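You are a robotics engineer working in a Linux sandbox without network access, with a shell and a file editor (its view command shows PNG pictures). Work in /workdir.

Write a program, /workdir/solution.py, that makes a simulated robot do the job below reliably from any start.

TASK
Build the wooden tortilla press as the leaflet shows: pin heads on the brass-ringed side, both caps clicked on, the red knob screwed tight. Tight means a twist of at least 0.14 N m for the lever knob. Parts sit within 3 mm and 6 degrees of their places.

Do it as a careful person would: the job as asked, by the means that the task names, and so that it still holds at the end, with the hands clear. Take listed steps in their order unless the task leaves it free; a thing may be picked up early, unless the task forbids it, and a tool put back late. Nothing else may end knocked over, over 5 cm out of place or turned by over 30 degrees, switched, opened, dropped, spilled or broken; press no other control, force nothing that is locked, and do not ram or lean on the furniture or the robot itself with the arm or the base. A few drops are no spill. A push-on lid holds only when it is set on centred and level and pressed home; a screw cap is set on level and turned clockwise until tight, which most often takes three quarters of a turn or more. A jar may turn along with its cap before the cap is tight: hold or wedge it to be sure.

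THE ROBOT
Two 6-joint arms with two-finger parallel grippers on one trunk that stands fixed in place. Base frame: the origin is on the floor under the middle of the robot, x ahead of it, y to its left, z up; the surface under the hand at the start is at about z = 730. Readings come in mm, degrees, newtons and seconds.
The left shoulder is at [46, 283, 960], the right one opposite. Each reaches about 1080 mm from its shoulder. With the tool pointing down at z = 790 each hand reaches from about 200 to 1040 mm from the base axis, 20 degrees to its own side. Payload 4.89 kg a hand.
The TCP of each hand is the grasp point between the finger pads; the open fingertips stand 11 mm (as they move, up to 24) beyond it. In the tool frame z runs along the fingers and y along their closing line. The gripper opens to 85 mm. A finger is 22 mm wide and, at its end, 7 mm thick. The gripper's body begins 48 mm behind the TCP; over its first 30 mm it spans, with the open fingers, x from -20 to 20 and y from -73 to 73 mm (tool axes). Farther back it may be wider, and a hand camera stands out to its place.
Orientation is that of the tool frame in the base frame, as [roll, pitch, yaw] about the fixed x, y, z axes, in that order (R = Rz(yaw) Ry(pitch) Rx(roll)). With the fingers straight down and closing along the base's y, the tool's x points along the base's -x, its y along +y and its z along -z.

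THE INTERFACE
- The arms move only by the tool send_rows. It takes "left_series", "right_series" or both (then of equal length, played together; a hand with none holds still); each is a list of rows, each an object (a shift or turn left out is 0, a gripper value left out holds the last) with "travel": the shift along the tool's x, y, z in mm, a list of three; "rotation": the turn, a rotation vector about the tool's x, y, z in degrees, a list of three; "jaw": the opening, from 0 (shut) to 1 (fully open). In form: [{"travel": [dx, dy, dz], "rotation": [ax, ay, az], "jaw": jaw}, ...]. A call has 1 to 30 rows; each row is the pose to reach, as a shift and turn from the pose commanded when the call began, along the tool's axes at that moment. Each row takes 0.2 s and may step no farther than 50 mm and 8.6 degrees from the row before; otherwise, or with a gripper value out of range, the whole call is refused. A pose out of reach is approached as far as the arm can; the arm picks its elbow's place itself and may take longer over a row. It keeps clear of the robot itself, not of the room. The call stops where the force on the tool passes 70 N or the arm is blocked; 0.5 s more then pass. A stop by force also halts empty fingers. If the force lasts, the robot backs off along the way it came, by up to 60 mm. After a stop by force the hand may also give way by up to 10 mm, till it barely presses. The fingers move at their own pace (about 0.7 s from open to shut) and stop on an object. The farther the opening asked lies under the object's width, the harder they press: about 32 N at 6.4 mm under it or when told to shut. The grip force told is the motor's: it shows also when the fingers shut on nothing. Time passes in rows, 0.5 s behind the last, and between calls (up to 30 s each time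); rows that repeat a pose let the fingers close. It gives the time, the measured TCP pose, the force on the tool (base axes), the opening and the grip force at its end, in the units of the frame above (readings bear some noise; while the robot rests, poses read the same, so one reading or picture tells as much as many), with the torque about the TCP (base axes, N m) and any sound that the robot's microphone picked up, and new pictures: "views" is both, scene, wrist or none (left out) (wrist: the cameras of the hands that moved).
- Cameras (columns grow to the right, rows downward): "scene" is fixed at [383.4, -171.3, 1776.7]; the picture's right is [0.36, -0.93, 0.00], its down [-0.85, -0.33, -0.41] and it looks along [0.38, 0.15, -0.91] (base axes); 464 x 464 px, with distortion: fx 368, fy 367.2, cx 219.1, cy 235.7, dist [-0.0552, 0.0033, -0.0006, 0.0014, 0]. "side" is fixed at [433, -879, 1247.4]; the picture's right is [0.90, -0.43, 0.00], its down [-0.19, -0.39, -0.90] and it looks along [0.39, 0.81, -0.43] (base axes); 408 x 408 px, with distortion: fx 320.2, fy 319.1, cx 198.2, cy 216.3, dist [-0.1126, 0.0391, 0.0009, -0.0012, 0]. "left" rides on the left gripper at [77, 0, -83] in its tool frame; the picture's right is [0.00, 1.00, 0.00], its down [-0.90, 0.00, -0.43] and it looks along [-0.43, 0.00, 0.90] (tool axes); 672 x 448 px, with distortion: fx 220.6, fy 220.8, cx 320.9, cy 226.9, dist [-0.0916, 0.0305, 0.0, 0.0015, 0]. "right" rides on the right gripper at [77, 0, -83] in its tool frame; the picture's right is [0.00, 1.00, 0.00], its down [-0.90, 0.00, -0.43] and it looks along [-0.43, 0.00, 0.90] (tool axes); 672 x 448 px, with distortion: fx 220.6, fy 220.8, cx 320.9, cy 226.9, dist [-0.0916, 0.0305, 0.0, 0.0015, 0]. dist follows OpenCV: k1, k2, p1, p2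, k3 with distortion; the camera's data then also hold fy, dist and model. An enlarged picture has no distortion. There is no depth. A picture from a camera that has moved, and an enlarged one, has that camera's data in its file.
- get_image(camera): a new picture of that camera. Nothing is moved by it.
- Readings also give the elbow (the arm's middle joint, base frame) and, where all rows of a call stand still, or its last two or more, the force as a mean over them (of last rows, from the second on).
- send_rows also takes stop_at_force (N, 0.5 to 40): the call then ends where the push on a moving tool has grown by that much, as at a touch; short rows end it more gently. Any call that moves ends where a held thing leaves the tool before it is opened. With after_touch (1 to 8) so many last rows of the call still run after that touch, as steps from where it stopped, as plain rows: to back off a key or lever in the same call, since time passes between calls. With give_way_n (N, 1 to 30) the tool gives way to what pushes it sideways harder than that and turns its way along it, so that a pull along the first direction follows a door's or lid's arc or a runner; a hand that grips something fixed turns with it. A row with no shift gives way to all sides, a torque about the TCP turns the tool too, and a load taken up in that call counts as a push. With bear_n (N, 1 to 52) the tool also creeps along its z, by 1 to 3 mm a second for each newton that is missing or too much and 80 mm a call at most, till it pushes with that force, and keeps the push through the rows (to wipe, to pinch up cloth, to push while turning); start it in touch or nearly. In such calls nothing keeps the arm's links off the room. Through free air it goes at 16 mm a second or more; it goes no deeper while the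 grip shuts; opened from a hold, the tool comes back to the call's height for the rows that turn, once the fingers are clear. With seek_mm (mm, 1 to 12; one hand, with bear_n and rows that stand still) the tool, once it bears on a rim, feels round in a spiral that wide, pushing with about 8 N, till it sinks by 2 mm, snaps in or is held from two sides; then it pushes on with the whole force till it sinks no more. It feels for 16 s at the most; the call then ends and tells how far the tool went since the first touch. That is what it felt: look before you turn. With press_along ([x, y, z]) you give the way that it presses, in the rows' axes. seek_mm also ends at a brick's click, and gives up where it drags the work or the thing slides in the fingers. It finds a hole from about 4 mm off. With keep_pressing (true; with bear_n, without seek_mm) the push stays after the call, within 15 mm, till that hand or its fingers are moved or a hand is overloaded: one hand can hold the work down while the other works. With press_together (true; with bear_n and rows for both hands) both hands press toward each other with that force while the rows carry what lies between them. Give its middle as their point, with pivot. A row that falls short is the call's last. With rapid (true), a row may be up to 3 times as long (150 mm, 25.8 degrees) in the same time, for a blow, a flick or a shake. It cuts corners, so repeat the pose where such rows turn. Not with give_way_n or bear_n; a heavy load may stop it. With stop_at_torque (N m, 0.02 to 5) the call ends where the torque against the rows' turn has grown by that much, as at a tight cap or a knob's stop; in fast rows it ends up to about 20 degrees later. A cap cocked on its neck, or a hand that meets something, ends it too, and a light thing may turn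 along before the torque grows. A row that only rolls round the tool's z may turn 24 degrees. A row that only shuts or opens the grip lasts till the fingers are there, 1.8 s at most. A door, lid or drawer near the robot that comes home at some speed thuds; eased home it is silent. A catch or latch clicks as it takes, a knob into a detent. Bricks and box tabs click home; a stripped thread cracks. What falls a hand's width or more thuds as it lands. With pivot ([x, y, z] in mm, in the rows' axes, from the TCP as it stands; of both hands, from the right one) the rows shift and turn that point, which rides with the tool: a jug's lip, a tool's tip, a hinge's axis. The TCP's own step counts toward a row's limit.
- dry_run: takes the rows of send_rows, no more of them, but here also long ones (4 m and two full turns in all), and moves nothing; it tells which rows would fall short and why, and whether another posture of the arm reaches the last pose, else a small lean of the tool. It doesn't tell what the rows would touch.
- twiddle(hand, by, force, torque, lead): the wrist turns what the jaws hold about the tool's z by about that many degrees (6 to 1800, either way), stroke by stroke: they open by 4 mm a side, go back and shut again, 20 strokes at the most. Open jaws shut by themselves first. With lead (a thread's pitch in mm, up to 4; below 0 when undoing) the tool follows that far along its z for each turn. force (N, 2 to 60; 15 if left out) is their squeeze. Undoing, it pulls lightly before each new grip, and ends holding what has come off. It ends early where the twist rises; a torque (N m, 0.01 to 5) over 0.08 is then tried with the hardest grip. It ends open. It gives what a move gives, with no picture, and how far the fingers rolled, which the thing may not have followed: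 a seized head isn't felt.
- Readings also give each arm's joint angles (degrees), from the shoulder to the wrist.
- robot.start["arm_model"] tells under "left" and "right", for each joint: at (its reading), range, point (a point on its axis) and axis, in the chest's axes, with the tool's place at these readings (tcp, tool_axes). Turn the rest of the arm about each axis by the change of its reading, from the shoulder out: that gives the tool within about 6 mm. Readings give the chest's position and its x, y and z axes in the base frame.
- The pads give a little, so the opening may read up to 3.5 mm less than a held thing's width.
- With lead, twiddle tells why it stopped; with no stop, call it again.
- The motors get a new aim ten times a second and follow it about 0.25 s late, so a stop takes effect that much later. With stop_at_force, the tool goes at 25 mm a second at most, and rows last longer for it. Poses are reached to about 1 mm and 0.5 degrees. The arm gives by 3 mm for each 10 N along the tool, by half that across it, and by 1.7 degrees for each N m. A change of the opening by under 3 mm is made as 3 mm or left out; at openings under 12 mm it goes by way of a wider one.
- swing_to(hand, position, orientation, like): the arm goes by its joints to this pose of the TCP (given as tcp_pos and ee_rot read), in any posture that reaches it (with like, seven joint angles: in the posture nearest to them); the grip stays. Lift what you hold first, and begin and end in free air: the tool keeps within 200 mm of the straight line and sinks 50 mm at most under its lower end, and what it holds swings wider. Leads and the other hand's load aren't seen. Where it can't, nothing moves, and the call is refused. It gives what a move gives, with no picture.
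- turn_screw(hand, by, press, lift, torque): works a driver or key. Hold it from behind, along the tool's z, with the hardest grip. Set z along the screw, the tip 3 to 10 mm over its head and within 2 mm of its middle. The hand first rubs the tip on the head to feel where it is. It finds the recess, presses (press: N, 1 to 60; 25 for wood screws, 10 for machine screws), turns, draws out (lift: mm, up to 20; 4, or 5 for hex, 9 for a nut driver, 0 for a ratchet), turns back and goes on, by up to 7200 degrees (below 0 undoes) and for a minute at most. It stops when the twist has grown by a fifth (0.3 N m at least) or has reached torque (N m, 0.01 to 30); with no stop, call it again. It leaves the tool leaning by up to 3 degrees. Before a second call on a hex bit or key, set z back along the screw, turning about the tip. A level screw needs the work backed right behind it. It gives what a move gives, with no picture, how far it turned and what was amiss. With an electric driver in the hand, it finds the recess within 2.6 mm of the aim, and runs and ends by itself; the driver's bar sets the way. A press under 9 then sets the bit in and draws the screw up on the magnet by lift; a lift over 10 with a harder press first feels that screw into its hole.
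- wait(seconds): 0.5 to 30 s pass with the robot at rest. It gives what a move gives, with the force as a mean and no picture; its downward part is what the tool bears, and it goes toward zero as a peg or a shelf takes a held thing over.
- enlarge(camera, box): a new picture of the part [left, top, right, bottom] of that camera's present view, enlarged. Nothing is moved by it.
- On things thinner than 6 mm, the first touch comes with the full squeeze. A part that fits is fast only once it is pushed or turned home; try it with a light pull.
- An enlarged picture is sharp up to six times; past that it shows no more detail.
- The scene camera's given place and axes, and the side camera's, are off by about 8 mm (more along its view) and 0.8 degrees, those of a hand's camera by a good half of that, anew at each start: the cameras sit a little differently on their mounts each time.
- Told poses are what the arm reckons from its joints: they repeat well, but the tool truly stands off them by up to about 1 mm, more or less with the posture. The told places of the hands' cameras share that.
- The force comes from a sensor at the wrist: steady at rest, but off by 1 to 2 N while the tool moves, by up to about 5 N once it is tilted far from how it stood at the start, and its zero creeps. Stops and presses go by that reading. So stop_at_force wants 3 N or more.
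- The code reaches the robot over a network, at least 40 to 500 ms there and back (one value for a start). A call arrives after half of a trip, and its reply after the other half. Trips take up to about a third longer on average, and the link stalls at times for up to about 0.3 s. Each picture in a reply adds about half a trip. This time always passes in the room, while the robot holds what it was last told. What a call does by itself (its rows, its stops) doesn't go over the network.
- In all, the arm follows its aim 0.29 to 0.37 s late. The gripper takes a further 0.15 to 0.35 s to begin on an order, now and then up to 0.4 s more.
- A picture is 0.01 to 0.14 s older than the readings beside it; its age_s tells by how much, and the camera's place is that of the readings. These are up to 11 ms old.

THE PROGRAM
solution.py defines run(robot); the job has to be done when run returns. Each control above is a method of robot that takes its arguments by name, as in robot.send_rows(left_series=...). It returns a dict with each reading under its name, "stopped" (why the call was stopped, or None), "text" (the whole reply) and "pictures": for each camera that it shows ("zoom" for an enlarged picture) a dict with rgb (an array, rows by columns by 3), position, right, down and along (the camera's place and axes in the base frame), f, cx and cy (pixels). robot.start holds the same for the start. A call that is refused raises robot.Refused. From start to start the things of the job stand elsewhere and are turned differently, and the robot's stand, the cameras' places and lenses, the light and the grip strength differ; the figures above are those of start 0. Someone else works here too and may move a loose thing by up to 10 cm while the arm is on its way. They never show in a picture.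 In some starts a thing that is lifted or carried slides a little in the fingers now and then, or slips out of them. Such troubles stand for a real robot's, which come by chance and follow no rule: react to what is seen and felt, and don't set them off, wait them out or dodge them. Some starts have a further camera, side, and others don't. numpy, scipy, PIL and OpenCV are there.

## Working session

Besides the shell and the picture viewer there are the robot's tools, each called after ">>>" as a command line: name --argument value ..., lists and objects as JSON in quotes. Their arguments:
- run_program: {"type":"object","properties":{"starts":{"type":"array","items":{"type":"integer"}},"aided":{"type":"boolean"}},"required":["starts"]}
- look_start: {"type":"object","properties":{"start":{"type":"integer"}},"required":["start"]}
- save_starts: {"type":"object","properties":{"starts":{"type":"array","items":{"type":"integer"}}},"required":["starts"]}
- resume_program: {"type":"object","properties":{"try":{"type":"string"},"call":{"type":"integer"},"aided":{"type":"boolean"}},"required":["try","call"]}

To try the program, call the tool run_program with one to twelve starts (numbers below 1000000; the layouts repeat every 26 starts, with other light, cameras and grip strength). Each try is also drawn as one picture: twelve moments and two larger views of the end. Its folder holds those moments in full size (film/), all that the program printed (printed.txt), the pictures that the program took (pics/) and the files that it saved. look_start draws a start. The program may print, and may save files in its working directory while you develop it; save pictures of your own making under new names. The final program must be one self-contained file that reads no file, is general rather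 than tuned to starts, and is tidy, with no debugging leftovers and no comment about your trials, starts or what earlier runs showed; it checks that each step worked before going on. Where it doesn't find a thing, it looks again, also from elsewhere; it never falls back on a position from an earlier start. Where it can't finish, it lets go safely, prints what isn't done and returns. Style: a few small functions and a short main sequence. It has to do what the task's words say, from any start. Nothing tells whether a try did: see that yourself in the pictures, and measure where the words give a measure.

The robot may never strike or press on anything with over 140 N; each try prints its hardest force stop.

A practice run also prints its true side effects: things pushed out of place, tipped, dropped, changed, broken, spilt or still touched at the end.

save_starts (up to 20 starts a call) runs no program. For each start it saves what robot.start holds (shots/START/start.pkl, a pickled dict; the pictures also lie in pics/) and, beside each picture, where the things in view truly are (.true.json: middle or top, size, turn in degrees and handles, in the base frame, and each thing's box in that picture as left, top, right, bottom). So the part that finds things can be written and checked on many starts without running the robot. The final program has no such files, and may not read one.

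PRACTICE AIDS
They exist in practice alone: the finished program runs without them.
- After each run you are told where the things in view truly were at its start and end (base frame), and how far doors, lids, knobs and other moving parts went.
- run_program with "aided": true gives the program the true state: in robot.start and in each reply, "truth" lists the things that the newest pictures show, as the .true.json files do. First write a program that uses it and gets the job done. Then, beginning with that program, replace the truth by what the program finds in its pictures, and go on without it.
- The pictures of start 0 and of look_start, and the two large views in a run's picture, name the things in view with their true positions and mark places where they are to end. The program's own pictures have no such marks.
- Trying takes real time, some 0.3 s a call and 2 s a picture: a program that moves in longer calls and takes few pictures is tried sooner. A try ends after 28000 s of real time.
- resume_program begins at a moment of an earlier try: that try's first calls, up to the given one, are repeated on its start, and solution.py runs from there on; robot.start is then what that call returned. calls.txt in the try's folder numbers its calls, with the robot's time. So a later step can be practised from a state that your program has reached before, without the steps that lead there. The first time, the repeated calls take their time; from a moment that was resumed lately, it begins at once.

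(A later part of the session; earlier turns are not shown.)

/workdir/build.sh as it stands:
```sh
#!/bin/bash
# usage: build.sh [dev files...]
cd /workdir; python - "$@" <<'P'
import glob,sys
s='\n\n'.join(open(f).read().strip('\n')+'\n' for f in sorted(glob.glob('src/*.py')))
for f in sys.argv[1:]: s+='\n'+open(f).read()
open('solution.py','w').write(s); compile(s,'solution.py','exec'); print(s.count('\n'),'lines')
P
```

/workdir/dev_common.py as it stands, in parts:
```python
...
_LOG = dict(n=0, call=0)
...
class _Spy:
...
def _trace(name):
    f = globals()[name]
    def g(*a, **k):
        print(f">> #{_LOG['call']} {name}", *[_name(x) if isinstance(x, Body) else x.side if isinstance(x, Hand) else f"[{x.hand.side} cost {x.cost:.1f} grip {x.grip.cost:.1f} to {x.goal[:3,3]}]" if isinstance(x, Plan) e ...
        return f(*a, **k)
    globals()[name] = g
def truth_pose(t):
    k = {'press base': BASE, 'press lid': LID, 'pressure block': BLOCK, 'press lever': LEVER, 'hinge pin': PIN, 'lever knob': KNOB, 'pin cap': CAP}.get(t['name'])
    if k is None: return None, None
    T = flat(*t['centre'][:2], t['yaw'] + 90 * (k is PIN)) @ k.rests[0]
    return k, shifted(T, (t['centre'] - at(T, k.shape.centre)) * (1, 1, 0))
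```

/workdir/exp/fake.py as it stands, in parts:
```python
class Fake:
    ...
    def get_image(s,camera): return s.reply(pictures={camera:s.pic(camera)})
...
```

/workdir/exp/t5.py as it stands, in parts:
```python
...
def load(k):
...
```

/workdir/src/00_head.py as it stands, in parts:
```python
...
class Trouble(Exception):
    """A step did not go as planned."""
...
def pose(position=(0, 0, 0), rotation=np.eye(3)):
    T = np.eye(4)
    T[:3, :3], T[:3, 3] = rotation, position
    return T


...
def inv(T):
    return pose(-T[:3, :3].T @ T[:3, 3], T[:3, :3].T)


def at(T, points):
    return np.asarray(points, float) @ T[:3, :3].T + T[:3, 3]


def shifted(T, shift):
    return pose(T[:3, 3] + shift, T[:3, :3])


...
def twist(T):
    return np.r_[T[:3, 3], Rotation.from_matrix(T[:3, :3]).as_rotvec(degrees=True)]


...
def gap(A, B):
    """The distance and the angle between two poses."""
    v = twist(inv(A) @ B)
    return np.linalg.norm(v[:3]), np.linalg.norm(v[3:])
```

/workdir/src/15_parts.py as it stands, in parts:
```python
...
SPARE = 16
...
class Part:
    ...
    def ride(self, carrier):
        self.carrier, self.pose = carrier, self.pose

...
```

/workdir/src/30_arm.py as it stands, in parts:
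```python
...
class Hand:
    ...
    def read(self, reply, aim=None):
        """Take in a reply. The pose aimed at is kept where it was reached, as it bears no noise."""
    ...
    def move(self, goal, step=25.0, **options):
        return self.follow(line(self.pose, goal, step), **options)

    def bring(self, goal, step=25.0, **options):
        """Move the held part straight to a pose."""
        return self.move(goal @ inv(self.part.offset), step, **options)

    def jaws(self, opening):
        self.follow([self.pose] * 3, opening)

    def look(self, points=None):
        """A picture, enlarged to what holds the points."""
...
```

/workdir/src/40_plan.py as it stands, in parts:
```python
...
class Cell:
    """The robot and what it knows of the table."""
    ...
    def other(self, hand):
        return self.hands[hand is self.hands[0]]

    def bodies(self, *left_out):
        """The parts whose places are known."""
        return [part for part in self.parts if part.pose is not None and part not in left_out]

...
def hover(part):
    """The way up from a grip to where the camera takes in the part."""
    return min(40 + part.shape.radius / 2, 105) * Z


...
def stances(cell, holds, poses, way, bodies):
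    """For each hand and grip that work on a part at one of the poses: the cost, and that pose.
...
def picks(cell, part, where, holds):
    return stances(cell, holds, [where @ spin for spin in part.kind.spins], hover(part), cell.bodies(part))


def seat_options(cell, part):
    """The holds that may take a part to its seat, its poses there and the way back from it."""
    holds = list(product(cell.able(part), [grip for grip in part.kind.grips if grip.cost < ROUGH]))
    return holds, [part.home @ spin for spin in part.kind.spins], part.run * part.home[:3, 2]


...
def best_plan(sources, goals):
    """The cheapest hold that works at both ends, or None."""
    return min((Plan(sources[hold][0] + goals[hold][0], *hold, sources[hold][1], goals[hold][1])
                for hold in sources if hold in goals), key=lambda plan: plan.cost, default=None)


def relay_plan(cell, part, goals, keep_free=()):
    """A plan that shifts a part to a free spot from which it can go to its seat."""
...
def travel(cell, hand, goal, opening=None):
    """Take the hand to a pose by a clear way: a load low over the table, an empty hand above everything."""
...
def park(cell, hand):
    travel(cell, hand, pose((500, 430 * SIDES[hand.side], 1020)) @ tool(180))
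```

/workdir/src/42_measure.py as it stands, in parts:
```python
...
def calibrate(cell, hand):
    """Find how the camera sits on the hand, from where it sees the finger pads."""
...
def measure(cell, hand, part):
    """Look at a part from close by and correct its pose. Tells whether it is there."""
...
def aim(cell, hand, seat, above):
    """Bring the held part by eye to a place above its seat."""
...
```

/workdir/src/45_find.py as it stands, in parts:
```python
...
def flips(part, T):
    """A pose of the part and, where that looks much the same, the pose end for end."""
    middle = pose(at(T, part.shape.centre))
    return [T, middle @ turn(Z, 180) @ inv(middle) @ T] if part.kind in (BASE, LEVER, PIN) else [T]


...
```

```bash
cd /workdir && cat src/42_measure.py src/45_find.py src/70_job.py dev_common.py
```

```text
# ---------------------------------------------------------------- measuring

def calibrate(cell, hand):
    """Find how the camera sits on the hand, from where it sees the finger pads."""
    for tilt in (30, 10, 45):
        travel(cell, hand, pose((640, 360 * SIDES[hand.side] - 60, 1030)) @ tool(180, tilt))
        sights, hand.mount.pose = [], CAMERA
        for opening in (30, 85):
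            hand.jaws(opening)
            view = hand.look(at(hand.pose, list(product((-25, 25), (-58, 58), (-35, 35)))))
            pads, solids = Shape([pad(s, hand.opening) for s in (-1, 1)]), view.gripper.shape.solids
            sights.append((view, Body(pads, view.tool), [Body(Shape(solids[2:4] + solids[5:]), view.tool)]))
        if adjust(sights, hand.mount, CAMERA, (5, 5, 6, 0.4, 0.4, 0.4)) > 0.75:
            return
    raise Trouble(f"the {hand.side} camera could not be calibrated")


def sight(cell, view, part):
    return view, part, [view.gripper, *cell.bodies(part)]


def fit(cell, view, part, start, mm, degrees):
    """Fit a part that stands on something, from a pose that may be so far off. Gives the support and the pose."""
    part.pose = start
    frame = pose(at(start, part.shape.centre))
    return adjust([sight(cell, view, part)], part, frame, (mm, mm, 0.5, 0.05, 0.05, degrees)), part.pose


def fit_held(cell, view, hand, mm, degrees):
    """Fit the part between the pads, where it may have slid and turned. Gives the support."""
    frame = hand.pose @ pose((0, 0, fingertip(hand.opening) - 11))
    return adjust([sight(cell, view, hand.part)], hand.part, frame, (mm, 0.3, mm, 0.5, degrees, 0.5))


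def around(part, margin):
    return at(part.pose, part.shape.corners + margin * np.sign(part.shape.corners - part.shape.centre))


def measure(cell, hand, part):
    """Look at a part from close by and correct its pose. Tells whether it is there."""
    view, start = hand.look(around(part, 12)), part.pose
    fits = [fit(cell, view, part, T, 4, 3) for T in flips(part, start)[:2 if part.loose else 1]]
    support, T = max(fits, key=first)
    part.pose = T if support > 0.55 else start
    return support > 0.55


def aim(cell, hand, seat, above):
    """Bring the held part by eye to a place above its seat."""
    part, host = hand.part, hand.part.host
    for _ in range(4):
        region = at(host.pose @ seat, list(product((-45, 45), (-45, 45), (-15, 15))))
        view = hand.look(np.vstack([region, around(part, 0)]))
        fit_held(cell, view, hand, 3, 3)
        fit(cell, view, host, host.pose, 2, 1)
        wanted = host.pose @ seat @ pose(above)
        distance, angle = gap(part.pose, wanted)
        hand.bring(wanted)
        if distance < 1.5 and angle < 1:
            return
    raise Trouble(f"the {part.name} could not be lined up")
# ---------------------------------------------------------------- finding

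STEP = 2.5
GRID = np.stack(np.meshgrid(np.arange(520, 1250, STEP), np.arange(-720, 560, STEP), indexing="ij"), 2)
GREEN, BROWN, YELLOW, RED, BLACK, STEEL, SEEN = range(7)
LOOKS = {BASE: (BROWN, 28, 72), LID: (BROWN, 22, 72), LEVER: (YELLOW, 24, 90), BLOCK: (YELLOW, 13, 36),
         KNOB: (RED, 22, 1), CAP: (BLACK, 11, 1), PIN: (STEEL, 6, 72)}


def overhead(view, image, height=0.0):
    """What an image of the view holds for each cell of the table, at a height over it."""
    points = np.c_[GRID.reshape(-1, 2), np.full(GRID.size // 2, TABLE + height)]
    return sample(image, view.pixels(points).reshape(GRID.shape), cv2.BORDER_CONSTANT)


def silhouette(view, bodies, grow):
    mask = np.zeros(PICTURE[::-1], np.uint8)
    for body in bodies:
        for solid in body.shape.solids:
            pixels = view.pixels(at(body.pose, solid.corners)).clip(-9999, 9999).round().astype(np.int32)
            cv2.fillConvexPoly(mask, cv2.convexHull(pixels), 1)
    return cv2.dilate(mask, np.ones((2 * grow + 1,) * 2, np.uint8)) > 0


def colours(view):
    """For each pixel, which of the colours it has. The table's green sets the white balance."""
    seen = ~silhouette(view, [view.gripper], 6)
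    middle = (abs(GRID[..., 0] - 830) < 150) & (abs(GRID[..., 1] + 100) < 480)
    middle &= overhead(view, seen.astype(np.float32)) > 0.99
    rgb = cv2.GaussianBlur(view.picture["rgb"].astype(np.float32), (0, 0), 0.6) + 1
    tints = overhead(view, rgb / rgb[..., 1:2])[middle]
    rgb *= (0.76, 1, 0.89) / np.median(tints[tints[:, 0] <= np.median(tints[:, 0])], axis=0)
    hue, rich, _ = cv2.split(cv2.cvtColor(rgb, cv2.COLOR_RGB2HSV))
    hue = (hue + 60) % 360 - 60
    change = np.log((rgb + 10) / (cv2.medianBlur(rgb.clip(0, 255).astype(np.uint8), 41) + 10.0))
    lighter, redder = change.mean(2), change[..., 0] - change[..., 1]
    odd = (np.maximum(lighter, 0) / 0.12 + redder / 0.09 - 0.6).clip(0, 1) * (rich < 0.2)
    dark = ((-0.18 - lighter) / 0.2).clip(0, 1) * (rich < 0.25) * (redder / 0.06).clip(0, 1)
    maps = [(abs(hue - 150) < 45) * (rich > 0.06) * (1 - odd), (abs(hue - 17) < 14) * (rich > 0.25),
            (abs(hue - 61) < 30) * (rich > 0.14), (abs(hue + 4) < 15) * (rich > 0.4), dark, odd, seen]
    return (np.dstack(maps) * seen[..., None]).astype(np.float32)


def footprint(shape, T, grow=0):
    """The cells that a shape covers, around the place under its middle."""
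    half = int(shape.radius / STEP) + 7
    mask = np.zeros((2 * half + 1,) * 2, np.uint8)
    for solid in shape.solids:
        cells = at(T, solid.corners)[:, 1::-1] - at(T, shape.centre)[1::-1]
        cv2.fillConvexPoly(mask, cv2.convexHull(((cells / STEP + half) * 16).astype(np.int32)), 1, shift=4)
    return cv2.dilate(mask, np.ones((2 * grow + 1,) * 2, np.uint8)).astype(np.float32)


def candidates(cell, part, maps):
    """Places where a patch of the part's colour and form lies on the table: (score, pose), best first."""
    colour, height, turns = LOOKS[part.kind]
    total = sum(overhead(view, image * ~silhouette(view, cell.bodies(part), 3)[..., None], height)
                for view, image in maps)
    own, green, seen = total[..., colour] * cell.top, total[..., GREEN], total[..., SEEN]
    small = colour in (RED, BLACK, STEEL)
    inside = np.minimum(1.3 * own / (seen + 0.3), 0.9) if small else (own - green) / (own + green + 0.1)
    outside = (3 * green - 2 * seen if small else green - 2 * own) / (seen + 0.3)
    poses, scores = [flat(0, 0, 360 * k / turns) @ rest for rest in part.kind.rests for k in range(turns)], []
    for T in poses:
        body, ring = footprint(part.shape, T), footprint(part.shape, T, 5) - footprint(part.shape, T, 2)
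        scores.append(cv2.filter2D(inside, -1, body / body.sum()) + cv2.filter2D(outside, -1, 0.4 * ring / ring.sum()))
    best, which, found = np.max(scores, 0) * cell.top, np.argmax(scores, 0), []
    for _ in range(3):
        spot = np.unravel_index(best.argmax(), best.shape)
        T = poses[which[spot]]
        found.append((best[spot], shifted(T, np.r_[GRID[spot] - at(T, part.shape.centre)[:2], 0])))
        best[np.linalg.norm(GRID - GRID[spot], axis=2) < 0.5 * part.shape.radius + 10] = 0
    return found


def chart_table(cell, maps):
    """Find the table's top and its near edge."""
    green = sum(overhead(view, image[..., GREEN]) for view, image in maps) > 0.5
    green = cv2.morphologyEx(green.astype(np.uint8), cv2.MORPH_OPEN, np.ones((3, 3), np.uint8)) > 0
    rows = np.flatnonzero(green.sum(1) * STEP > 450)
    if not len(rows):
        raise Trouble("the table is not in sight")
    columns = np.flatnonzero(green[rows[0]:rows[0] + 120].sum(0) * STEP > 80)
    cell.edge, cell.top = GRID[rows[0], 0, 0], np.zeros(green.shape, bool)
    cell.top[rows[0] + 1:, columns[0] + 4:columns[-1] - 3] = True


def chart_clutter(cell, maps):
    """Put walls of points around what is neither table nor part: low around small things, else high."""
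    total = sum(overhead(view, image * ~silhouette(view, cell.bodies(), 6)[..., None]) for view, image in maps)
    strange = cell.top & (total[..., GREEN] < 0.5) & (total[..., SEEN] > 0.9)
    strange = cv2.morphologyEx(strange.astype(np.uint8), cv2.MORPH_OPEN, np.ones((2, 2), np.uint8))
    walls = [np.zeros((0, 3))]
    for contour in cv2.findContours(strange, cv2.RETR_EXTERNAL, cv2.CHAIN_APPROX_NONE)[0]:
        area, rim = cv2.contourArea(contour) * STEP ** 2, GRID[contour[::3, 0, 1], contour[::3, 0, 0]]
        if area > 500 and rim[:, 0].max() > cell.edge + 50:
            walls += [np.c_[rim, np.full(len(rim), TABLE + z)] for z in range(4, 300 if area > 3000 else 30, 12)]
    cell.clutter = np.vstack(walls)


def flips(part, T):
    """A pose of the part and, where that looks much the same, the pose end for end."""
    middle = pose(at(T, part.shape.centre))
    return [T, middle @ turn(Z, 180) @ inv(middle) @ T] if part.kind in (BASE, LEVER, PIN) else [T]


def locate(cell, part, maps):
    """Set the pose of a part that has none to what best suits the views, if anything does."""
    best = (1.3, None)
    for score, T in candidates(cell, part, maps):
        for start in flips(part, T) if score + 1 > best[0] else []:
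            part.pose = start
            shown = [(view.probe(*sight(cell, view, part)[1:], 1), view) for view, _ in maps]
            shown = sorted(((probe.weights.sum(), view) for probe, view in shown if probe), key=lambda item: -item[0])
            fits = [fit(cell, view, part, start, 4, 3) for _, view in shown[:2]] or [(0, None)]
            best = max(best, (score + np.mean([support for support, _ in fits]), max(fits, key=first)[1]), key=first)
    part.pose, part.score = best[1], best[0]


def survey(cell, wanted):
    """Look over the table and find the wanted parts; look again from elsewhere for those that are missing."""
    maps = []
    for x, azimuth in ((720, 180), (780, 140), (760, 220)):
        for hand, ys in zip(cell.hands, ((200, -40), (-260, -480))):
            for y in ys if hand.part is None else ():
                travel(cell, hand, pose((x, y, 1050)) @ tool(azimuth, -10), 85)
                view = hand.look(np.array(list(product((x - 100, x + 330), (y - 230, y + 230), (TABLE,)))))
                maps.append((view, colours(view)))
            park(cell, hand)
        chart_table(cell, maps)
        for part in wanted:
            part.pose = None
        for part in sorted(wanted, key=lambda part: list(LOOKS).index(part.kind)):
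            locate(cell, part, maps)
        if all(part.pose is not None for part in wanted):
            return maps
    raise Trouble("not found: " + ", ".join(part.name for part in wanted if part.pose is None))
# ---------------------------------------------------------------- handling

def take(cell, plan, part):
    """Grip a part where it lies, after a second look."""
    hand, grip = plan.hand, plan.grip
    park(cell, cell.other(hand))
    part.pose = plan.source
    travel(cell, hand, shifted(part.pose @ grip.pose, HOVER * Z), grip.width + SPARE)
    if not measure(cell, hand, part):
        raise Trouble(f"the {part.name} is not where it was")
    goal = part.pose @ grip.pose
    hand.move(shifted(goal, HOVER * Z))
    if hand.move(goal, 5, stop_at_force=8):
        raise Trouble(f"something is in the way at the {part.name}")
    hand.jaws(0)
    if abs(hand.opening - grip.width) > 4:
        raise Trouble(f"the fingers missed the {part.name}")
    hand.part, hand.hold = part, inv(grip.pose)


def release(hand, way):
    """Open the fingers and draw back along the way."""
    hand.part = None
    hand.jaws(hand.opening + SPARE)
    hand.move(shifted(hand.pose, way))


def lower(hand, goal, force=6):
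    """Bring the held part to a pose until it touches. Tells how far above it the part has stopped."""
    stopped = hand.move(goal @ pose((0, 0, 2)) @ inv(hand.hold), 4, stop_at_force=force)
    stopped or hand.move(goal @ pose((0, 0, -1.5)) @ inv(hand.hold), 1, stop_at_force=force)
    return (inv(goal) @ hand.part.pose)[2, 3]


def shift(cell, part, plan):
    take(cell, plan, part)
    hand = plan.hand
    above = shifted(plan.goal @ plan.grip.pose, 20 * Z)
    hand.move(shifted(hand.pose, 20 * Z))
    travel(cell, hand, above)
    hand.move(shifted(above, -20.5 * Z), 2.5, stop_at_force=6)
    part.pose = plan.goal
    release(hand, HOVER * Z)


def fetch(cell, part):
    """Bring a part before its seat. Gives the hand and the seat, turned as that hand holds it."""
    goals = seatings(cell, part, cell.bodies(part))
    for _ in range(3):
        plan = best_plan(picks(cell, part, part.pose, goals), goals)
        if plan:
            take(cell, plan, part)
            plan.hand.move(shifted(plan.hand.pose, 20 * Z))
            travel(cell, plan.hand, plan.goal @ pose((0, 0, part.run)) @ plan.grip.pose)
            return plan.hand, inv(part.host.pose) @ plan.goal
        shift(cell, part, relay_plan(cell, part, goals))
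    raise Trouble(f"the {part.name} could not be fetched")


# ================================================================ development hooks
import time as _time, sys as _sys
np.set_printoptions(precision=2, suppress=True, linewidth=200)
_LOG = dict(n=0, call=0)
_adjust = adjust
def _name(b): return getattr(b, 'name', 'body')
def _overlay(view, items, name):
    im = np.ascontiguousarray(view.picture['rgb'][..., ::-1]).copy()
    for b, others, colour in items:
        eye = at(inv(b.pose), view.camera[:3, 3])
        scale = view.picture['f'] / max(np.linalg.norm(b.shape.centre - eye), .8 * b.shape.radius)
        p, _, _, l = b.shape.outline(eye, 5 / scale)
        seen = view.shows(at(b.pose, l), [b, *others])
        for u, v in view.pixels(at(b.pose, p[seen])).round().astype(int): im[v, u] = colour; im[v, u + 1] = colour
    cv2.imwrite(name, im)
def adjust(sights, mover, frame, tolerances):
    before = mover.pose
    s = _adjust(sights, mover, frame, tolerances)
    if len(sights) == 1 and _LOG.get('on', True):
        v, b, o = sights[0]
        if not hasattr(v, 'tag'):
            _LOG['n'] += 1; v.tag = f"o{_LOG['n']:03d}"; v.items = {}
        v.items[b] = (b, o, [(0, 0, 255), (255, 255, 0), (0, 255, 255)][len(v.items) % 3] if b not in v.items else v.items[b][2])
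        _overlay(v, v.items.values(), v.tag + '.png')
        print(f"   fit {v.tag} f{v.picture['f']:.0f} {_name(b)} sup {s:.2f}", twist(inv(before) @ mover.pose))
    return s
class _Spy:
    def __init__(s, robot): s.robot = robot
    def __getattr__(s, k):
        f = getattr(s.robot, k)
        if k in ('start', 'Refused'): return f
        def g(**kw):
            r = f(**kw); _LOG['call'] += 1; _LOG['last'] = r
            if k in ('enlarge', 'get_image'): return r
            opts = {a: b for a, b in kw.items() if not a.endswith('_series')}
            sides = [a[:-7] for a in kw if a.endswith('_series')] or [kw.get('hand', 'left')]
            extra = [l for l in r['text'].split('\n') if not l.startswith(('left', 'right', 'chest', 'time_s', 'truth'))]
            if opts or extra or r['stopped']:
                print(f" #{_LOG['call']} {k} {opts}", *[f"{d[0]} p{np.array(r[d+'_tcp_pos'])} F{np.array(r[d+'_force'])} w{r[d+'_grip_width']}" for d in sides], ' / '.join(extra)[:400])
            return r
        return g
def _trace(name):
    f = globals()[name]
    def g(*a, **k):
        print(f">> #{_LOG['call']} {name}", *[_name(x) if isinstance(x, Body) else x.side if isinstance(x, Hand) else f"[{x.hand.side} cost {x.cost:.1f} grip {x.grip.cost:.1f} to {x.goal[:3,3]}]" if isinstance(x, Plan) else '' for x in a])
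        return f(*a, **k)
    globals()[name] = g
def truth_pose(t):
    k = {'press base': BASE, 'press lid': LID, 'pressure block': BLOCK, 'press lever': LEVER, 'hinge pin': PIN, 'lever knob': KNOB, 'pin cap': CAP}.get(t['name'])
    if k is None: return None, None
    T = flat(*t['centre'][:2], t['yaw'] + 90 * (k is PIN)) @ k.rests[0]
    return k, shifted(T, (t['centre'] - at(T, k.shape.centre)) * (1, 1, 0))
```

```bash
cd /workdir && cat exp/m1.py exp/m2.py exp/fake.py exp/t2.py exp/lay.py exp/t8.py exp/load.py mont.py; ls runs shots v | head -120
```

```text
for _n in ('take','shift','fetch','aim','release'): _trace(_n)
def run(robot):
    robot=_Spy(robot); cell=Cell(robot); cell.edge=620
    for t in robot.start['truth']:
        k,T=truth_pose(t)
        if k: next(p for p in cell.parts if p.kind is k and p.pose is None).pose=T
    print([(p.name,None if p.pose is None else p.pose[:3,3]) for p in cell.parts])
    for h in cell.hands:
        calibrate(cell,h); print(twist(inv(CAMERA)@h.mount.pose))
    base,lid,pin,cap,block,lever,pin2,cap2,knob=cell.parts
    base.fitted=True
    hand,seat=fetch(cell,lid)
    aim(cell,hand,seat,(0,-1.5,105))
    hand.move(base.pose@seat@pose((0,-1.5,38))@inv(hand.hold))
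    aim(cell,hand,seat,(0,-1.,38))
    print(lower(hand,base.pose@seat@pose((0,-1,1.5))))
    print(lower(hand,base.pose@seat))
    release(hand,HOVER*Z); lid.fitted=True
    measure(cell,hand,lid); print(twist(inv(lid.home)@lid.pose))
    hand,seat=fetch(cell,pin)
    aim(cell,hand,seat,(0,0,pin.run))
    aim(cell,hand,seat,(0,0,pin.run-4))
    goal=base.pose@seat
    for d in (70,60,50,40,30,20,10,3,0):
        if hand.move(goal@pose((0,0,d))@inv(hand.hold),2.5,stop_at_force=5): break
    hand.look(at(goal,list(product((-45,45),(-45,45),(-45,15)))))
    release(hand,40*goal[:3,2]); pin.fitted=True
    measure(cell,hand,base)
    hand,seat=fetch(cell,cap)
    aim(cell,hand,seat,(0,0,cap.run))
    aim(cell,hand,seat,(0,0,cap.run-5))
    goal=base.pose@seat
    for d in (12,10,8,6,4,2,0,-2):
        if hand.move(goal@pose((0,0,d))@inv(hand.hold),1,stop_at_force=20): break
    hand.look(at(goal,list(product((-45,45),(-45,45),(-45,15)))))
    release(hand,40*goal[:3,2])
    measure(cell,hand,base)
import pickle
def run(robot):
    robot=_Spy(robot); cell=Cell(robot); _LOG['on']=False
    for h in cell.hands: calibrate(cell,h)
    _chart=chart_table
    def ct(cell,maps):
        pickle.dump(dict(views=[(v.picture,v.mount.pose) for v,_ in maps],truth=robot.start.get('truth')),open('survey.pkl','wb')); _chart(cell,maps)
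    globals()['chart_table']=ct
    maps=survey(cell,cell.parts)
    print(len(maps),'views;',*[f"{p.name} {at(p.pose,p.shape.centre)[:2].round()} {heading(p.pose[:3,2 if p.kind is PIN else 0]):.0f} s{p.score:.2f};" for p in cell.parts])
class Fake:
    class Refused(Exception): pass
    def __init__(s,start,truth=None):
        s.start=dict(start,truth=truth); s.T={d:pose(start[d+'_tcp_pos'],Rotation.from_euler('xyz',start[d+'_ee_rot'],degrees=True).as_matrix()) for d in SIDES}
        s.w={d:85. for d in SIDES}; s.t=0; s.pics=0; s.expect=lambda d:0
    def reply(s,**k):
        r=dict(stopped=None,text='',**k)
        for d in SIDES:
            r[d+'_tcp_pos']=s.T[d][:3,3].tolist(); r[d+'_ee_rot']=Rotation.from_matrix(s.T[d][:3,:3]).as_euler('xyz',degrees=True).tolist(); r[d+'_grip_width']=s.w[d]; r[d+'_force']=[0,0,0]; r[d+'_torque']=[0,0,0]
        return r
    def send_rows(s,**k):
        for d in SIDES:
            rows=k.get(d+'_series')
            if not rows: continue
            assert len(rows)<=30
            T0=P=s.T[d]
            for r in rows:
                T=T0@nudge(np.r_[r['travel'],r['rotation']]); a,b=gap(P,T); assert a<=50 and b<=8.6,(a,b); P=T
                q=joints(d,T); assert q is not None and abs(q[5])<175,(d,T,q)
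                if 'jaw' in r: s.w[d]=r['jaw']*85 if r['jaw']>0 else s.expect(d)
            s.T[d]=T; n=len(rows)
        s.t+=n*.2+.5
        return s.reply()
    def pic(s,d):
        s.pics+=1; C=s.T[d]@CAMERA
        return dict(rgb=np.zeros((448,672,3),np.uint8),position=C[:3,3],right=C[:3,0],down=C[:3,1],along=C[:3,2],f=400,cx=336,cy=224)
    def enlarge(s,camera,box): return s.reply(pictures={'zoom':s.pic(camera)})
    def get_image(s,camera): return s.reply(pictures={camera:s.pic(camera)})
    def twiddle(s,**k): return s.reply()
    def wait(s,**k): return s.reply()
import pickle,sys,time,os
for f in('/workdir/solution.py','/workdir/exp/fake.py'): exec(compile(open(f).read(),f,'exec'))
from lay import layout
_adjust=lambda *a:1.; _LOG['on']=False
k=int(sys.argv[1]); R=Fake(pickle.load(open(f'shots/{k}/start.pkl','rb')),layout(k))
_take=take
def take(cell,plan,part): R.expect=lambda d:plan.grip.width; t=time.time(); _take(cell,plan,part); print(time.time()-t0)
t0=time.time()
run(R); print(R.t,R.pics,time.time()-t0)
import json,glob,numpy as np
def layout(k):
    out={}
    for f in glob.glob(f'/workdir/shots/*/pics/*.true.json'):
        s=int(f.split('/')[3])
        if s%26!=k: continue
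        j=json.load(open(f)); j=j if isinstance(j,list) else j.get('things',j)
        for t in j:
            if 'centre' in t: out[(t['name'],round(t['centre'][0]/8),round(t['centre'][1]/8))]=t
    return list(out.values())
if __name__=='__main__':
    for k in range(13):
        L=layout(k); print(k,'; '.join(f"{t['name'].split()[-1]} {t['centre'][0]:.0f},{t['centre'][1]:.0f},{t['yaw']:.0f} r{np.hypot(t['centre'][0]-60,abs(t['centre'][1])-420):.0f}" for t in sorted(L,key=lambda t:t['name']) if t['name'] in('press base','press lid','pressure block','press lever','hinge pin','lever knob','pin cap')))
exec(open('/workdir/exp/load.py').read()); _a=adjust
exec(open('/workdir/dev_common.py').read()); adjust=_a
from lay import layout
_c=candidates; _f=fit
def candidates(*a):
    global C; C=_c(*a); return C
def fit(*a):
    r=_f(*a); F.append(r[0]); return r
only=sys.argv[2].split(',') if len(sys.argv)>2 else None
for f in sorted(glob.glob(sys.argv[1])):
    k=int(f.split('start')[1].split('/')[0]); d=pickle.load(open(f,'rb')); t0=time.time()
    class R: start=pickle.load(open(f'shots/0/start.pkl','rb'))
    cell=Cell(R); V=[View(l,Body(None,m),85) for l,m in d['views'][:4]]
    maps=[(v,colours(v)) for v in V]; chart_table(cell,maps); print('start',k,'edge',cell.edge)
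    tr=[truth_pose(t) for t in (d.get('truth') or layout(k%26))]
    for p in sorted(cell.parts,key=lambda p:list(LOOKS).index(p.kind)):
        F=[]; locate(cell,p,maps); T=[T for kd,T in tr if kd is p.kind]
        err=lambda P:min(np.linalg.norm((at(t,p.shape.centre)-at(P,p.shape.centre))[:2]) for t in T)
        e=None if p.pose is None else min((np.linalg.norm(at(t,p.shape.centre)-at(p.pose,p.shape.centre)),min(gap(t,p.pose@s)[1] for s in p.kind.spins)) for t in T)
        bad=e is None or e[0]>7 or e[1]>20
        if bad or only and p.name in only: print('  ',p.name,e and np.round(e,0),'BAD' if bad else '',f'{p.score:.2f}',*[f"{s:.2f}{'' if err(P)<15 else 'x'}" for s,P in C],np.round(F,2))
    chart_clutter(cell,maps)
    im=np.full((*GRID.shape[:2],3),60,np.uint8); im[cell.top]=(0,110,0)
    ij=lambda P:np.clip(((P[:,:2]-GRID[0,0])/STEP).round().astype(int),0,np.array(im.shape[:2])-1).T
    for p in cell.bodies(): im[tuple(ij(at(p.pose,p.shape.skin)))]=(255,200,0)
    im[tuple(ij(cell.clutter))]=(0,255,255); im[tuple(ij(cell.clutter[cell.clutter[:,2]>800]))]=(255,0,0)
    Image.fromarray(im[::-1,::-1]).save(f'v/map{k}.png')
import glob,pickle,sys,time
for f in sorted(glob.glob('/workdir/src/*.py')): exec(compile(open(f).read(),f,'exec'))
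np.set_printoptions(precision=2, suppress=True, linewidth=160)
from mont import mont
from PIL import Image
import sys
from PIL import Image
def mont(files,out,cols=2,scale=1.0):
    ims=[Image.open(f).convert('RGB') if isinstance(f,str) else f for f in files]
    ims=[i.resize((int(i.width*scale),int(i.height*scale)),Image.LANCZOS) for i in ims]
    w=max(i.width for i in ims);h=max(i.height for i in ims)
    rows=(len(ims)+cols-1)//cols
    M=Image.new('RGB',(w*cols,h*rows))
    for k,i in enumerate(ims): M.paste(i,((k%cols)*w,(k//cols)*h))
    M.save(out)
if __name__=='__main__':
    mont(sys.argv[4:],sys.argv[1],int(sys.argv[2]),float(sys.argv[3]))
runs:
001_start0
003_start0
004_start0
006_start0
006_start1
006_start2
006_start33
006_start37
006_start38
006_start4
006_start5
006_start6
006_start9
007_start0
008_start10
008_start11
008_start26
008_start27
008_start28
008_start29
008_start30
008_start31
008_start32
008_start35
008_start7
008_start8

shots:
0
1
10
11
12
2
26
27
28
29
3
30
31
32
33
34
35
36
37
38
4
5
52
53
54
55
56
57
58
6
7
8
9

v:
a.png
b.png
c.png
map10.png
map11.png
map26.png
map27.png
map28.png
map29.png
map30.png
map31.png
map32.png
map35.png
map7.png
map8.png
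maps.png
t.png
```

View /workdir/start0/pics/000_scene.png

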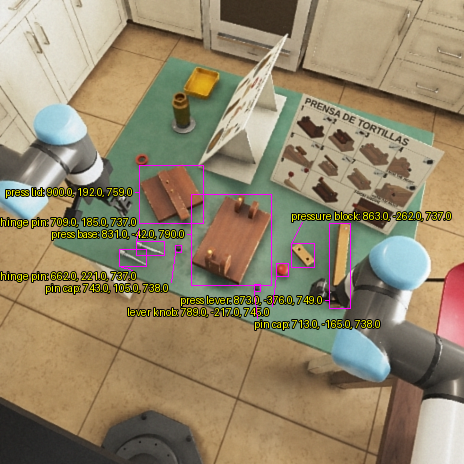

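```bash
cd /workdir && ls pics runs/001_start0 runs/001_start0/pics runs/003_start0/pics runs/004_start0/pics runs/007_start0 | head -150; cat runs/007_start0/printed.txt | cut -c1-220 | tail -40
```

```text
pics:

runs/001_start0:
calls.txt
film
film.png
pics
printed.txt
solution.py

runs/001_start0/pics:
000_left.json
000_left.png
000_right.json
000_right.png
000_scene.json
000_scene.png
000_side.json
000_side.png
001_zoom.json
001_zoom.png
002_zoom.json
002_zoom.png
003_zoom.json
003_zoom.png
004_zoom.json
004_zoom.png
005_zoom.json
005_zoom.png
006_zoom.json
006_zoom.png
007_zoom.json
007_zoom.png
008_zoom.json
008_zoom.png
009_zoom.json
009_zoom.png
010_zoom.json
010_zoom.png
011_zoom.json
011_zoom.png
012_zoom.json
012_zoom.png

runs/003_start0/pics:
000_left.json
000_left.png
000_right.json
000_right.png
000_scene.json
000_scene.png
000_side.json
000_side.png
005_left.json
005_left.png
006_zoom.json
006_zoom.png
007_zoom.json
007_zoom.png
008_zoom.json
008_zoom.png
013_left.json
013_left.png
014_zoom.json
014_zoom.png
015_zoom.json
015_zoom.png
016_zoom.json
016_zoom.png
020_left.json
020_left.png
021_zoom.json
021_zoom.png
022_zoom.json
022_zoom.png
028_left.json
028_left.png
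029_zoom.json
029_zoom.png
030_zoom.json
030_zoom.png
035_left.json
035_left.png
036_zoom.json
036_zoom.png
037_zoom.json
037_zoom.png
042_left.json
042_left.png
043_zoom.json
043_zoom.png
044_zoom.json
044_zoom.png
050_left.json
050_left.png
051_zoom.json
051_zoom.png
052_zoom.json
052_zoom.png
058_left.json
058_left.png
059_zoom.json
059_zoom.png
060_zoom.json
060_zoom.png
069_right.json
069_right.png
070_zoom.json
070_zoom.png
071_zoom.json
071_zoom.png
072_zoom.json
072_zoom.png
076_right.json
076_right.png
077_zoom.json
077_zoom.png
078_zoom.json
078_zoom.png
079_zoom.json
079_zoom.png
084_right.json
084_right.png
085_zoom.json
085_zoom.png
087_zoom.json
087_zoom.png
088_zoom.json
088_zoom.png
089_zoom.json
089_zoom.png
090_zoom.json
090_zoom.png
096_right.json
096_right.png
097_zoom.json
097_zoom.png
098_zoom.json
098_zoom.png
099_zoom.json
099_zoom.png
100_zoom.json
100_zoom.png
101_zoom.json
101_zoom.png
107_right.json
107_right.png
108_zoom.json
108_zoom.png
109_zoom.json
[ 1.99 -2.84 -4.36 -0.07 -0.1  -0.08]
>> #10 fetch  lid
>> #10 shift  lid [left cost 3.6 grip 0.0 to [890. 210. 730.]]
>> #10 take  [left cost 3.6 grip 0.0 to [890. 210. 730.]] lid
 #11 send_rows {} r p[ 499.2 -430.2 1020.1] F[ 0.8  0.4 -0.1] w85.1 right joints allow a turn about the tool's z of: [190.0, -150.0]
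 #12 send_rows {} l p[908.2 204.5 832.1] F[ 0.2 -0.7  0.2] w46.0 left joints allow a turn about the tool's z of: [230.0, -120.0]
   fit o001 f294 lid sup 0.97 [-1.33  0.22  0.53  0.01  0.01 -0.52]
 #14 send_rows {} l p[909.1 201.4 834.7] F[ 0.7 -0.3 -1. ] w46.0 left joints allow a turn about the tool's z of: [230.0, -120.0]
 #15 send_rows {'stop_at_force': 8} l p[908.5 201.4 779.5] F[ 0.2 -0.8  0.5] w46.0 left joints allow a turn about the tool's z of: [230.0, -120.0]
 #16 send_rows {} l p[908.6 201.5 779.4] F[ 0.  -0.3  0.5] w29.9 left joints allow a turn about the tool's z of: [230.0, -120.0]
 #17 send_rows {} l p[908.8 201.7 799. ] F[ 0.4 -0.2 -5.2] w29.9 left joints allow a turn about the tool's z of: [230.0, -120.0]
 #18 send_rows {} l p[898.4 209.6 803.9] F[ 0.5 -0.5 -6.1] w29.9 left joints allow a turn about the tool's z of: [120.0, -220.0]
 #19 send_rows {} l p[891.8 214.9 799. ] F[-0.1 -0.9 -5.4] w29.9 left joints allow a turn about the tool's z of: [60.0, -290.0]
 #20 send_rows {'stop_at_force': 6} l p[891.1 214.2 779.3] F[ 0.2 -1.  -2. ] w29.9 left joints allow a turn about the tool's z of: [60.0, -290.0]
>> #20 release left 
 #21 send_rows {} l p[891.3 214.3 778.4] F[ 0.9 -0.1  0.4] w45.5 left joints allow a turn about the tool's z of: [60.0, -290.0]
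 #22 send_rows {} l p[891.1 214.1 833.4] F[ 0.   0.3 -0.3] w45.5 left joints allow a turn about the tool's z of: [60.0, -290.0]
>> #22 take  [left cost 2.0 grip 0.8 to [831. -42. 758.]] lid
 #23 send_rows {} l p[891.2 212.7 916.2] F[ 0.6 -0.3  0.7] w45.5 left joints allow a turn about the tool's z of: [140.0, -200.0]
 #24 send_rows {} l p[889.6 211.3 886.8] F[ 0.4 -0.5  1.2] w45.5 left joints allow a turn about the tool's z of: [240.0, -100.0]
 #25 send_rows {} l p[890.  211.4 835.3] F[ 0.7 -0.3  1.1] w45.5 left joints allow a turn about the tool's z of: [240.0, -100.0]
   fit o002 f301 lid sup 0.13 [-1.33  0.75  0.02  0.    0.    1.69]
Traceback (most recent call last):
  File "solution.py", line 898, in run
    hand,seat=fetch(cell,lid)
              ~~~~~^^^^^^^^^^
  File "solution.py", line 879, in g
    return f(*a, **k)
  File "solution.py", line 825, in fetch
    take(cell, plan, part)
    ~~~~^^^^^^^^^^^^^^^^^^
  File "solution.py", line 879, in g
    return f(*a, **k)
  File "solution.py", line 783, in take
    raise Trouble(f"the {part.name} is not where it was")
<run_path>.Trouble: the lid is not where it was
```

```bash
cd /workdir && python mont.py v/a.png 3 0.7 runs/001_start0/pics/00{1,2,3,4,5,6}_zoom.png && ls /workdir/runs/004_start0/pics | head -40 | tr '\n' ' '
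```

```text
000_left.json 000_left.png 000_right.json 000_right.png 000_scene.json 000_scene.png 000_side.json 000_side.png 004_left.json 004_left.png 005_zoom.json 005_zoom.png 008_left.json 008_left.png 009_zoom.json 009_zoom.png 011_left.json 011_left.png 012_zoom.json 012_zoom.png 014_left.json 014_left.png 015_zoom.json 015_zoom.png 018_left.json 018_left.png 019_zoom.json 019_zoom.png 051_right.json 051_right.png 052_zoom.json 052_zoom.png 054_right.json 054_right.png 056_zoom.json 056_zoom.png 063_right.json 063_right.png 064_zoom.json 064_zoom.png 
```

View /workdir/v/a.png

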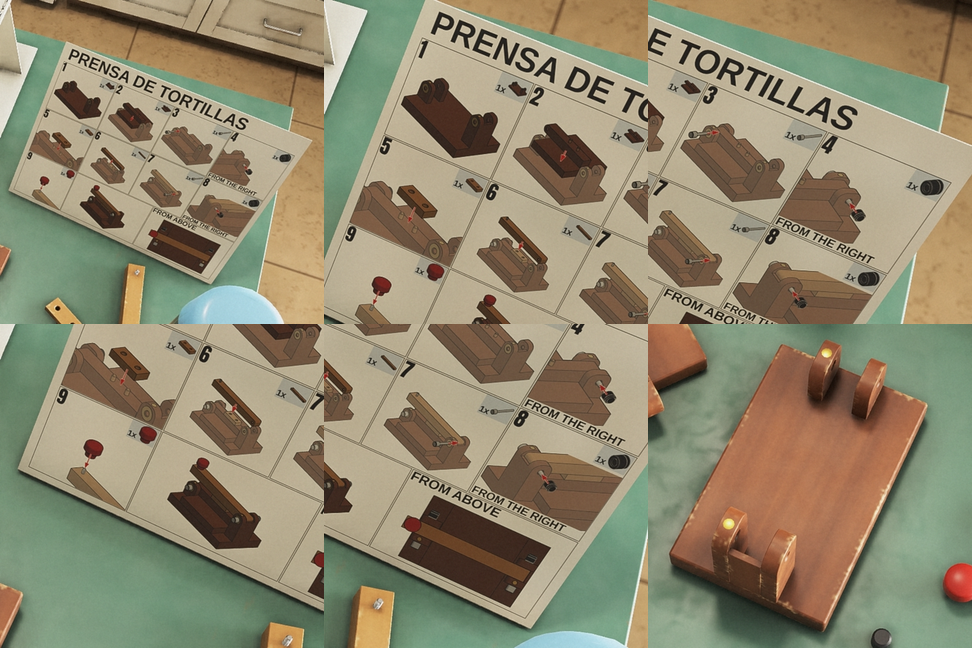

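```bash
cd /workdir && cat > src/70_job.py <<'E'
# ---------------------------------------------------------------- handling

def take(cell, plan, part):
    """Grip a part where it lies, after a second look."""
    hand, grip = plan.hand, plan.grip
    park(cell, cell.other(hand))
    part.pose = plan.source
    travel(cell, hand, shifted(part.pose @ grip.pose, hover(part)), grip.width + SPARE)
    if not measure(cell, hand, part) or max(gap(plan.source, part.pose)) > 20:
        raise Trouble(f"the {part.name} is not where it was")
    goal = part.pose @ grip.pose
    hand.move(shifted(goal, hover(part)))
    if hand.move(goal, 5, stop_at_force=8):
        raise Trouble(f"something is in the way at the {part.name}")
    hand.jaws(0)
    if abs(hand.opening - grip.width) > 4:
        raise Trouble(f"the fingers missed the {part.name}")
    hand.part, part.carrier, part.offset = part, hand, inv(grip.pose)


def release(hand, way, carrier=None):
    """Leave the held part to its new carrier, and draw back along the way."""
    hand.part.ride(carrier)
    hand.part = None
    hand.jaws(hand.opening + SPARE)
    hand.move(shifted(hand.pose, way))


def advance(hand, goal, force=6):
    """Bring the held part to a pose, or till it touches. Tells how far short of it the part has stopped."""
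    for height, step in ((2, 4), (-1.5, 1)):
        if hand.bring(goal @ pose((0, 0, height)), step, stop_at_force=force):
            break
    return (inv(goal) @ hand.part.pose)[2, 3]


def shift(cell, part, plan):
    take(cell, plan, part)
    hand = plan.hand
    hand.move(shifted(hand.pose, 20 * Z))
    travel(cell, hand, shifted(plan.goal @ plan.grip.pose, 20 * Z))
    hand.bring(shifted(plan.goal, -0.5 * Z), 2.5, stop_at_force=6)
    part.pose = plan.goal
    release(hand, hover(part))


def fetch(cell, part):
    """Bring a part before its seat. Gives the hand and the seat, turned as that hand holds it."""
    goals = stances(cell, *seat_options(cell, part), cell.bodies(part))
    for _ in range(3):
        plan = best_plan(picks(cell, part, part.pose, goals), goals)
        if plan:
            take(cell, plan, part)
            plan.hand.move(shifted(plan.hand.pose, 20 * Z))
            travel(cell, plan.hand, plan.goal @ pose((0, 0, part.run)) @ plan.grip.pose)
            return plan.hand, inv(part.host.pose) @ plan.goal
        shift(cell, part, relay_plan(cell, part, goals))
    raise Trouble(f"the {part.name} could not be fetched")
E
python - <<'E'
import re
s=open('/workdir/src/42_measure.py').read()
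s=s.replace("flips(part, start)[:2 if part.loose else 1]","flips(part, start)[:1 if part.carrier else 2]")
open('/workdir/src/42_measure.py','w').write(s)
s=open('/workdir/dev_common.py').read()
s=s.replace("""extra = [l for l in r['text'].split('\\n') if not l.startswith(('left', 'right', 'chest', 'time_s', 'truth'))]""","""extra = [l for l in r['text'].split('\\n') if not l.startswith(('left', 'right', 'chest', 'time_s', 'truth')) and 'joints allow' not in l and l.strip()]""")
s=s.replace("""        if k in ('start', 'Refused'): return f
""","""        if k == 'start': return dict(f, pictures=_LOG.get('pictures') or f['pictures'])
        if k == 'Refused': return f
""")
s=s.replace("isinstance(x, Body) else x.side","isinstance(x, (Body, Part)) else x.side")
s+='''
import pickle as _pickle
def _save(cell, tag):
    ref = lambda c: None if c is None else ('h', c.side) if isinstance(c, Hand) else ('p', c.name)
    _pickle.dump(dict(parts=[(ref(p.carrier), p.offset) for p in cell.parts], mounts=[h.mount.pose for h in cell.hands], call=_LOG['call'], n=_LOG['n'],
        table=(cell.edge, cell.top, cell.clutter), pictures={k: dict(v, rgb=None) for k, v in cell.robot.start['pictures'].items()}), open(f'state{_LOG["call"]}.pkl', 'wb'))
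    print(f'== checkpoint {tag} call {_LOG["call"]}')
def _load(robot, f):
    d = _pickle.load(open(f, 'rb')); _LOG.update(pictures=d['pictures'], call=d['call'], n=d['n'])
    cell = Cell(robot); cell.edge, cell.top, cell.clutter = d['table']
    for h, m in zip(cell.hands, d['mounts']): h.mount.pose = m
    for p, (c, o) in zip(cell.parts, d['parts']):
        p.carrier = None if c is None else next(x for x in cell.hands if x.side == c[1]) if c[0] == 'h' else next(x for x in cell.parts if x.name == c[1])
        p.offset = o
        if c and c[0] == 'h': p.carrier.part = p
    return cell
def _truth(*names):
    r = _LOG['last']
    print('   truth:', *[f"{t['name']} {t.get('centre')} y{t.get('yaw')};" for t in r.get('truth', []) if any(n in t['name'] for n in names)])
'''
open('/workdir/dev_common.py','w').write(s)
E
cat > exp/m1.py <<'E'
for _n in ('take','shift','fetch','aim','release'): _trace(_n)
def run(robot):
    robot=_Spy(robot); cell=Cell(robot); cell.edge=620
    for t in robot.start['truth']:
        k,T=truth_pose(t)
        if k: next(p for p in cell.parts if p.kind is k and p.pose is None).pose=T
    for h in cell.hands: calibrate(cell,h)
    base,lid,pin,cap,block,lever,pin2,cap2,knob=cell.parts
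    def get(part):
        for _ in range(3):
            try: return fetch(cell,part)
            except Trouble as e:
                print('TROUBLE',e)
                for h in cell.hands: park(cell,h)
                r=robot.get_image(camera='scene')
                for t in r['truth']:
                    k,T=truth_pose(t)
                    if k is part.kind and not any(q is not part and q.kind is k and gap(q.pose,T)[0]<20 for q in cell.parts): part.pose=T
    hand,seat=get(lid)
    aim(cell,hand,seat,(0,-1.5,105))
    hand.bring(base.pose@seat@pose((0,-1.5,38)))
    aim(cell,hand,seat,(0,-1.,38))
    print(advance(hand,base.pose@seat@pose((0,-1,3))))
    print(advance(hand,base.pose@seat))
    release(hand,hover(lid),base)
    measure(cell,hand,lid); print(twist(inv(lid.home)@lid.pose)); _truth('lid','base')
    _save(cell,'lid')
    hand,seat=get(pin)
    _save(cell,'pin held')
    aim(cell,hand,seat,(0,0,pin.run))
    aim(cell,hand,seat,(0,0,pin.run-4))
    goal=base.pose@seat
    for d in (70,60,50,40,30,20,10,3,0):
        if hand.bring(goal@pose((0,0,d)),2.5,stop_at_force=5): break
    hand.look(at(goal,list(product((-45,45),(-45,45),(-45,15)))))
    release(hand,40*goal[:3,2],base)
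    measure(cell,hand,base); _truth('lid','base','pin')
    _save(cell,'pin')
    hand,seat=get(cap)
    _save(cell,'cap held')
    aim(cell,hand,seat,(0,0,cap.run))
    aim(cell,hand,seat,(0,0,cap.run-5))
    _save(cell,'cap aimed')
    goal=base.pose@seat
    for d in (12,10,8,6,4,2,0,-2):
        if hand.bring(goal@pose((0,0,d)),1,stop_at_force=20): break
    hand.look(at(goal,list(product((-45,45),(-45,45),(-45,15)))))
    release(hand,40*goal[:3,2],base)
    measure(cell,hand,base); _truth('lid','base','pin')
E
./build.sh dev_common.py exp/m1.py
```

```text
1180 lines
```

>>> run_program --starts '[0]' --aided true

```text
start 0: the program crashed; ended at 132 s after 58 calls; force stops 0; side effects: none; picture: runs/009_start0/film.png
truly, at the start (base frame, mm): press base middle [831.0, -42.0, 790.0], turned -94.0 degrees; press lid middle [900.0, 192.0, 759.0], turned 139.0 degrees; pressure block middle [863.0, -262.0, 737.0], turned 148.0 degrees; press lever middle [873.0, -376.0, 749.0], turned -82.0 degrees; hinge pin middle [662.0, 221.0, 737.0], turned 7.0 degrees; hinge pin middle [709.0, 185.0, 737.0], turned 14.0 degrees; lever knob middle [789.0, -217.0, 745.0], turned -44.0 degrees; pin cap middle [743.0, 105.0, 738.0], turned 86.0 degrees; pin cap middle [713.0, -165.0, 738.0], turned 142.0 degrees
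truly, at the end (base frame, mm): press base middle [831.0, -42.0, 790.0], turned -94.0 degrees; press lid middle [850.0, -43.0, 787.0], turned -94.0 degrees; pressure block middle [863.0, -262.0, 737.0], turned 148.0 degrees; press lever middle [873.0, -376.0, 749.0], turned -82.0 degrees; hinge pin middle [662.0, 221.0, 737.0], turned 7.0 degrees; hinge pin middle [709.0, 185.0, 737.0], turned 14.0 degrees; lever knob middle [789.0, -217.0, 745.0], turned -44.0 degrees; pin cap middle [743.0, 105.0, 738.0], turned 86.0 degrees; pin cap middle [713.0, -165.0, 738.0], turned 142.0 degrees; domino box middle [400.0, -730.0, 775.0], turned 4.0 degrees
> #30 aim  left  
   fit o003 f293 lid sup 0.91 [ 0.3   0.3   0.52  0.14 -0.25 -0.11]
   fit o003 f293 base sup 1.00 [ 0.12 -0.    0.13 -0.   -0.    0.04]
   fit o004 f293 lid sup 0.91 [ 0.02 -0.01 -0.03 -0.02 -0.   -0.  ]
   fit o004 f293 base sup 0.94 [-0.14  0.52  0.08 -0.   -0.   -0.1 ]
>> #35 aim  left  
   fit o005 f293 lid sup 0.93 [-0.02 -0.   -0.03 -0.01  0.01 -0.01]
   fit o005 f293 base sup 0.96 [ 0.03  0.09  0.28 -0.02 -0.   -0.07]
   fit o006 f293 lid sup 0.94 [ 0.    0.01 -0.01 -0.02 -0.   -0.  ]
   fit o006 f293 base sup 0.94 [-0.2  -0.3   0.26 -0.02 -0.   -0.02]
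 #40 send_rows {'stop_at_force': 6} l p[831.3 -41.8 832.1] F[ 1.3 -0.2 -5.2] w29.9 stopped in row 6 (left hand): the force on the tool changed by as much as was asked; the commanded pose now lies on the row's line, as far along as the tool got
20.648954409193948
 #41 send_rows {'stop_at_force': 6} l p[832.6 -41.4 811.8] F[ 1.8  0.8 -2.4] w29.9 
 #42 send_rows {'stop_at_force': 6} l p[833.1 -41.7 809.2] F[ 2.7  0.2 -0.7] w29.9 
0.778431824203949
>> #42 release left  base
   fit o007 f347 lid sup 0.97 [ 0.17  0.11 -0.42  0.01  0.   -0.11]
[ 0.13 -0.12  0.36 -0.65 -0.13 -0.06]
   truth: press base [831.0, -42.0, 790.0] y-94.0; press lid [850.0, -43.0, 787.0] y-94.0;
== checkpoint lid call 45
>> #45 fetch  lid pin
>> #45 take  [left cost 4.7 grip 0.0 to [938.42 -17.32 793.68]] lid pin
   fit o008 f754 lid pin sup 0.26 [-0.13  5.55 -2.51  3.33 -0.   -0.23]
   fit o008 f754 lid pin sup 0.28 [ 0.08 -4.45  2.52  3.35 -0.   -0.23]
TROUBLE the lid pin is not where it was
>> #50 fetch  lid pin
>> #50 take  [left cost 4.7 grip 0.0 to [938.42 -17.32 793.68]] lid pin
   fit o009 f754 lid pin sup 0.27 [-0.2   5.1  -2.82 -1.42 -0.    0.1 ]
   fit o009 f754 lid pin sup 0.29 [ 0.14 -4.73  2.75  3.36  0.   -0.23]
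TROUBLE the lid pin is not where it was
>> #54 fetch  lid pin
>> #54 take  [left cost 4.7 grip 0.0 to [938.42 -17.32 793.68]] lid pin
   fit o010 f754 lid pin sup 0.27 [-0.16  5.51 -2.31  3.63 -0.   -0.25]
   fit o010 f754 lid pin sup 0.33 [ 0.13 -4.56  2.93  3.28 -0.   -0.22]
TROUBLE the lid pin is not where it was
Traceback (most recent call last):
  File "solution.py", line 1159, in run
    hand,seat=get(pin)
    ^^^^^^^^^
TypeError: cannot unpack non-iterable NoneType object
```

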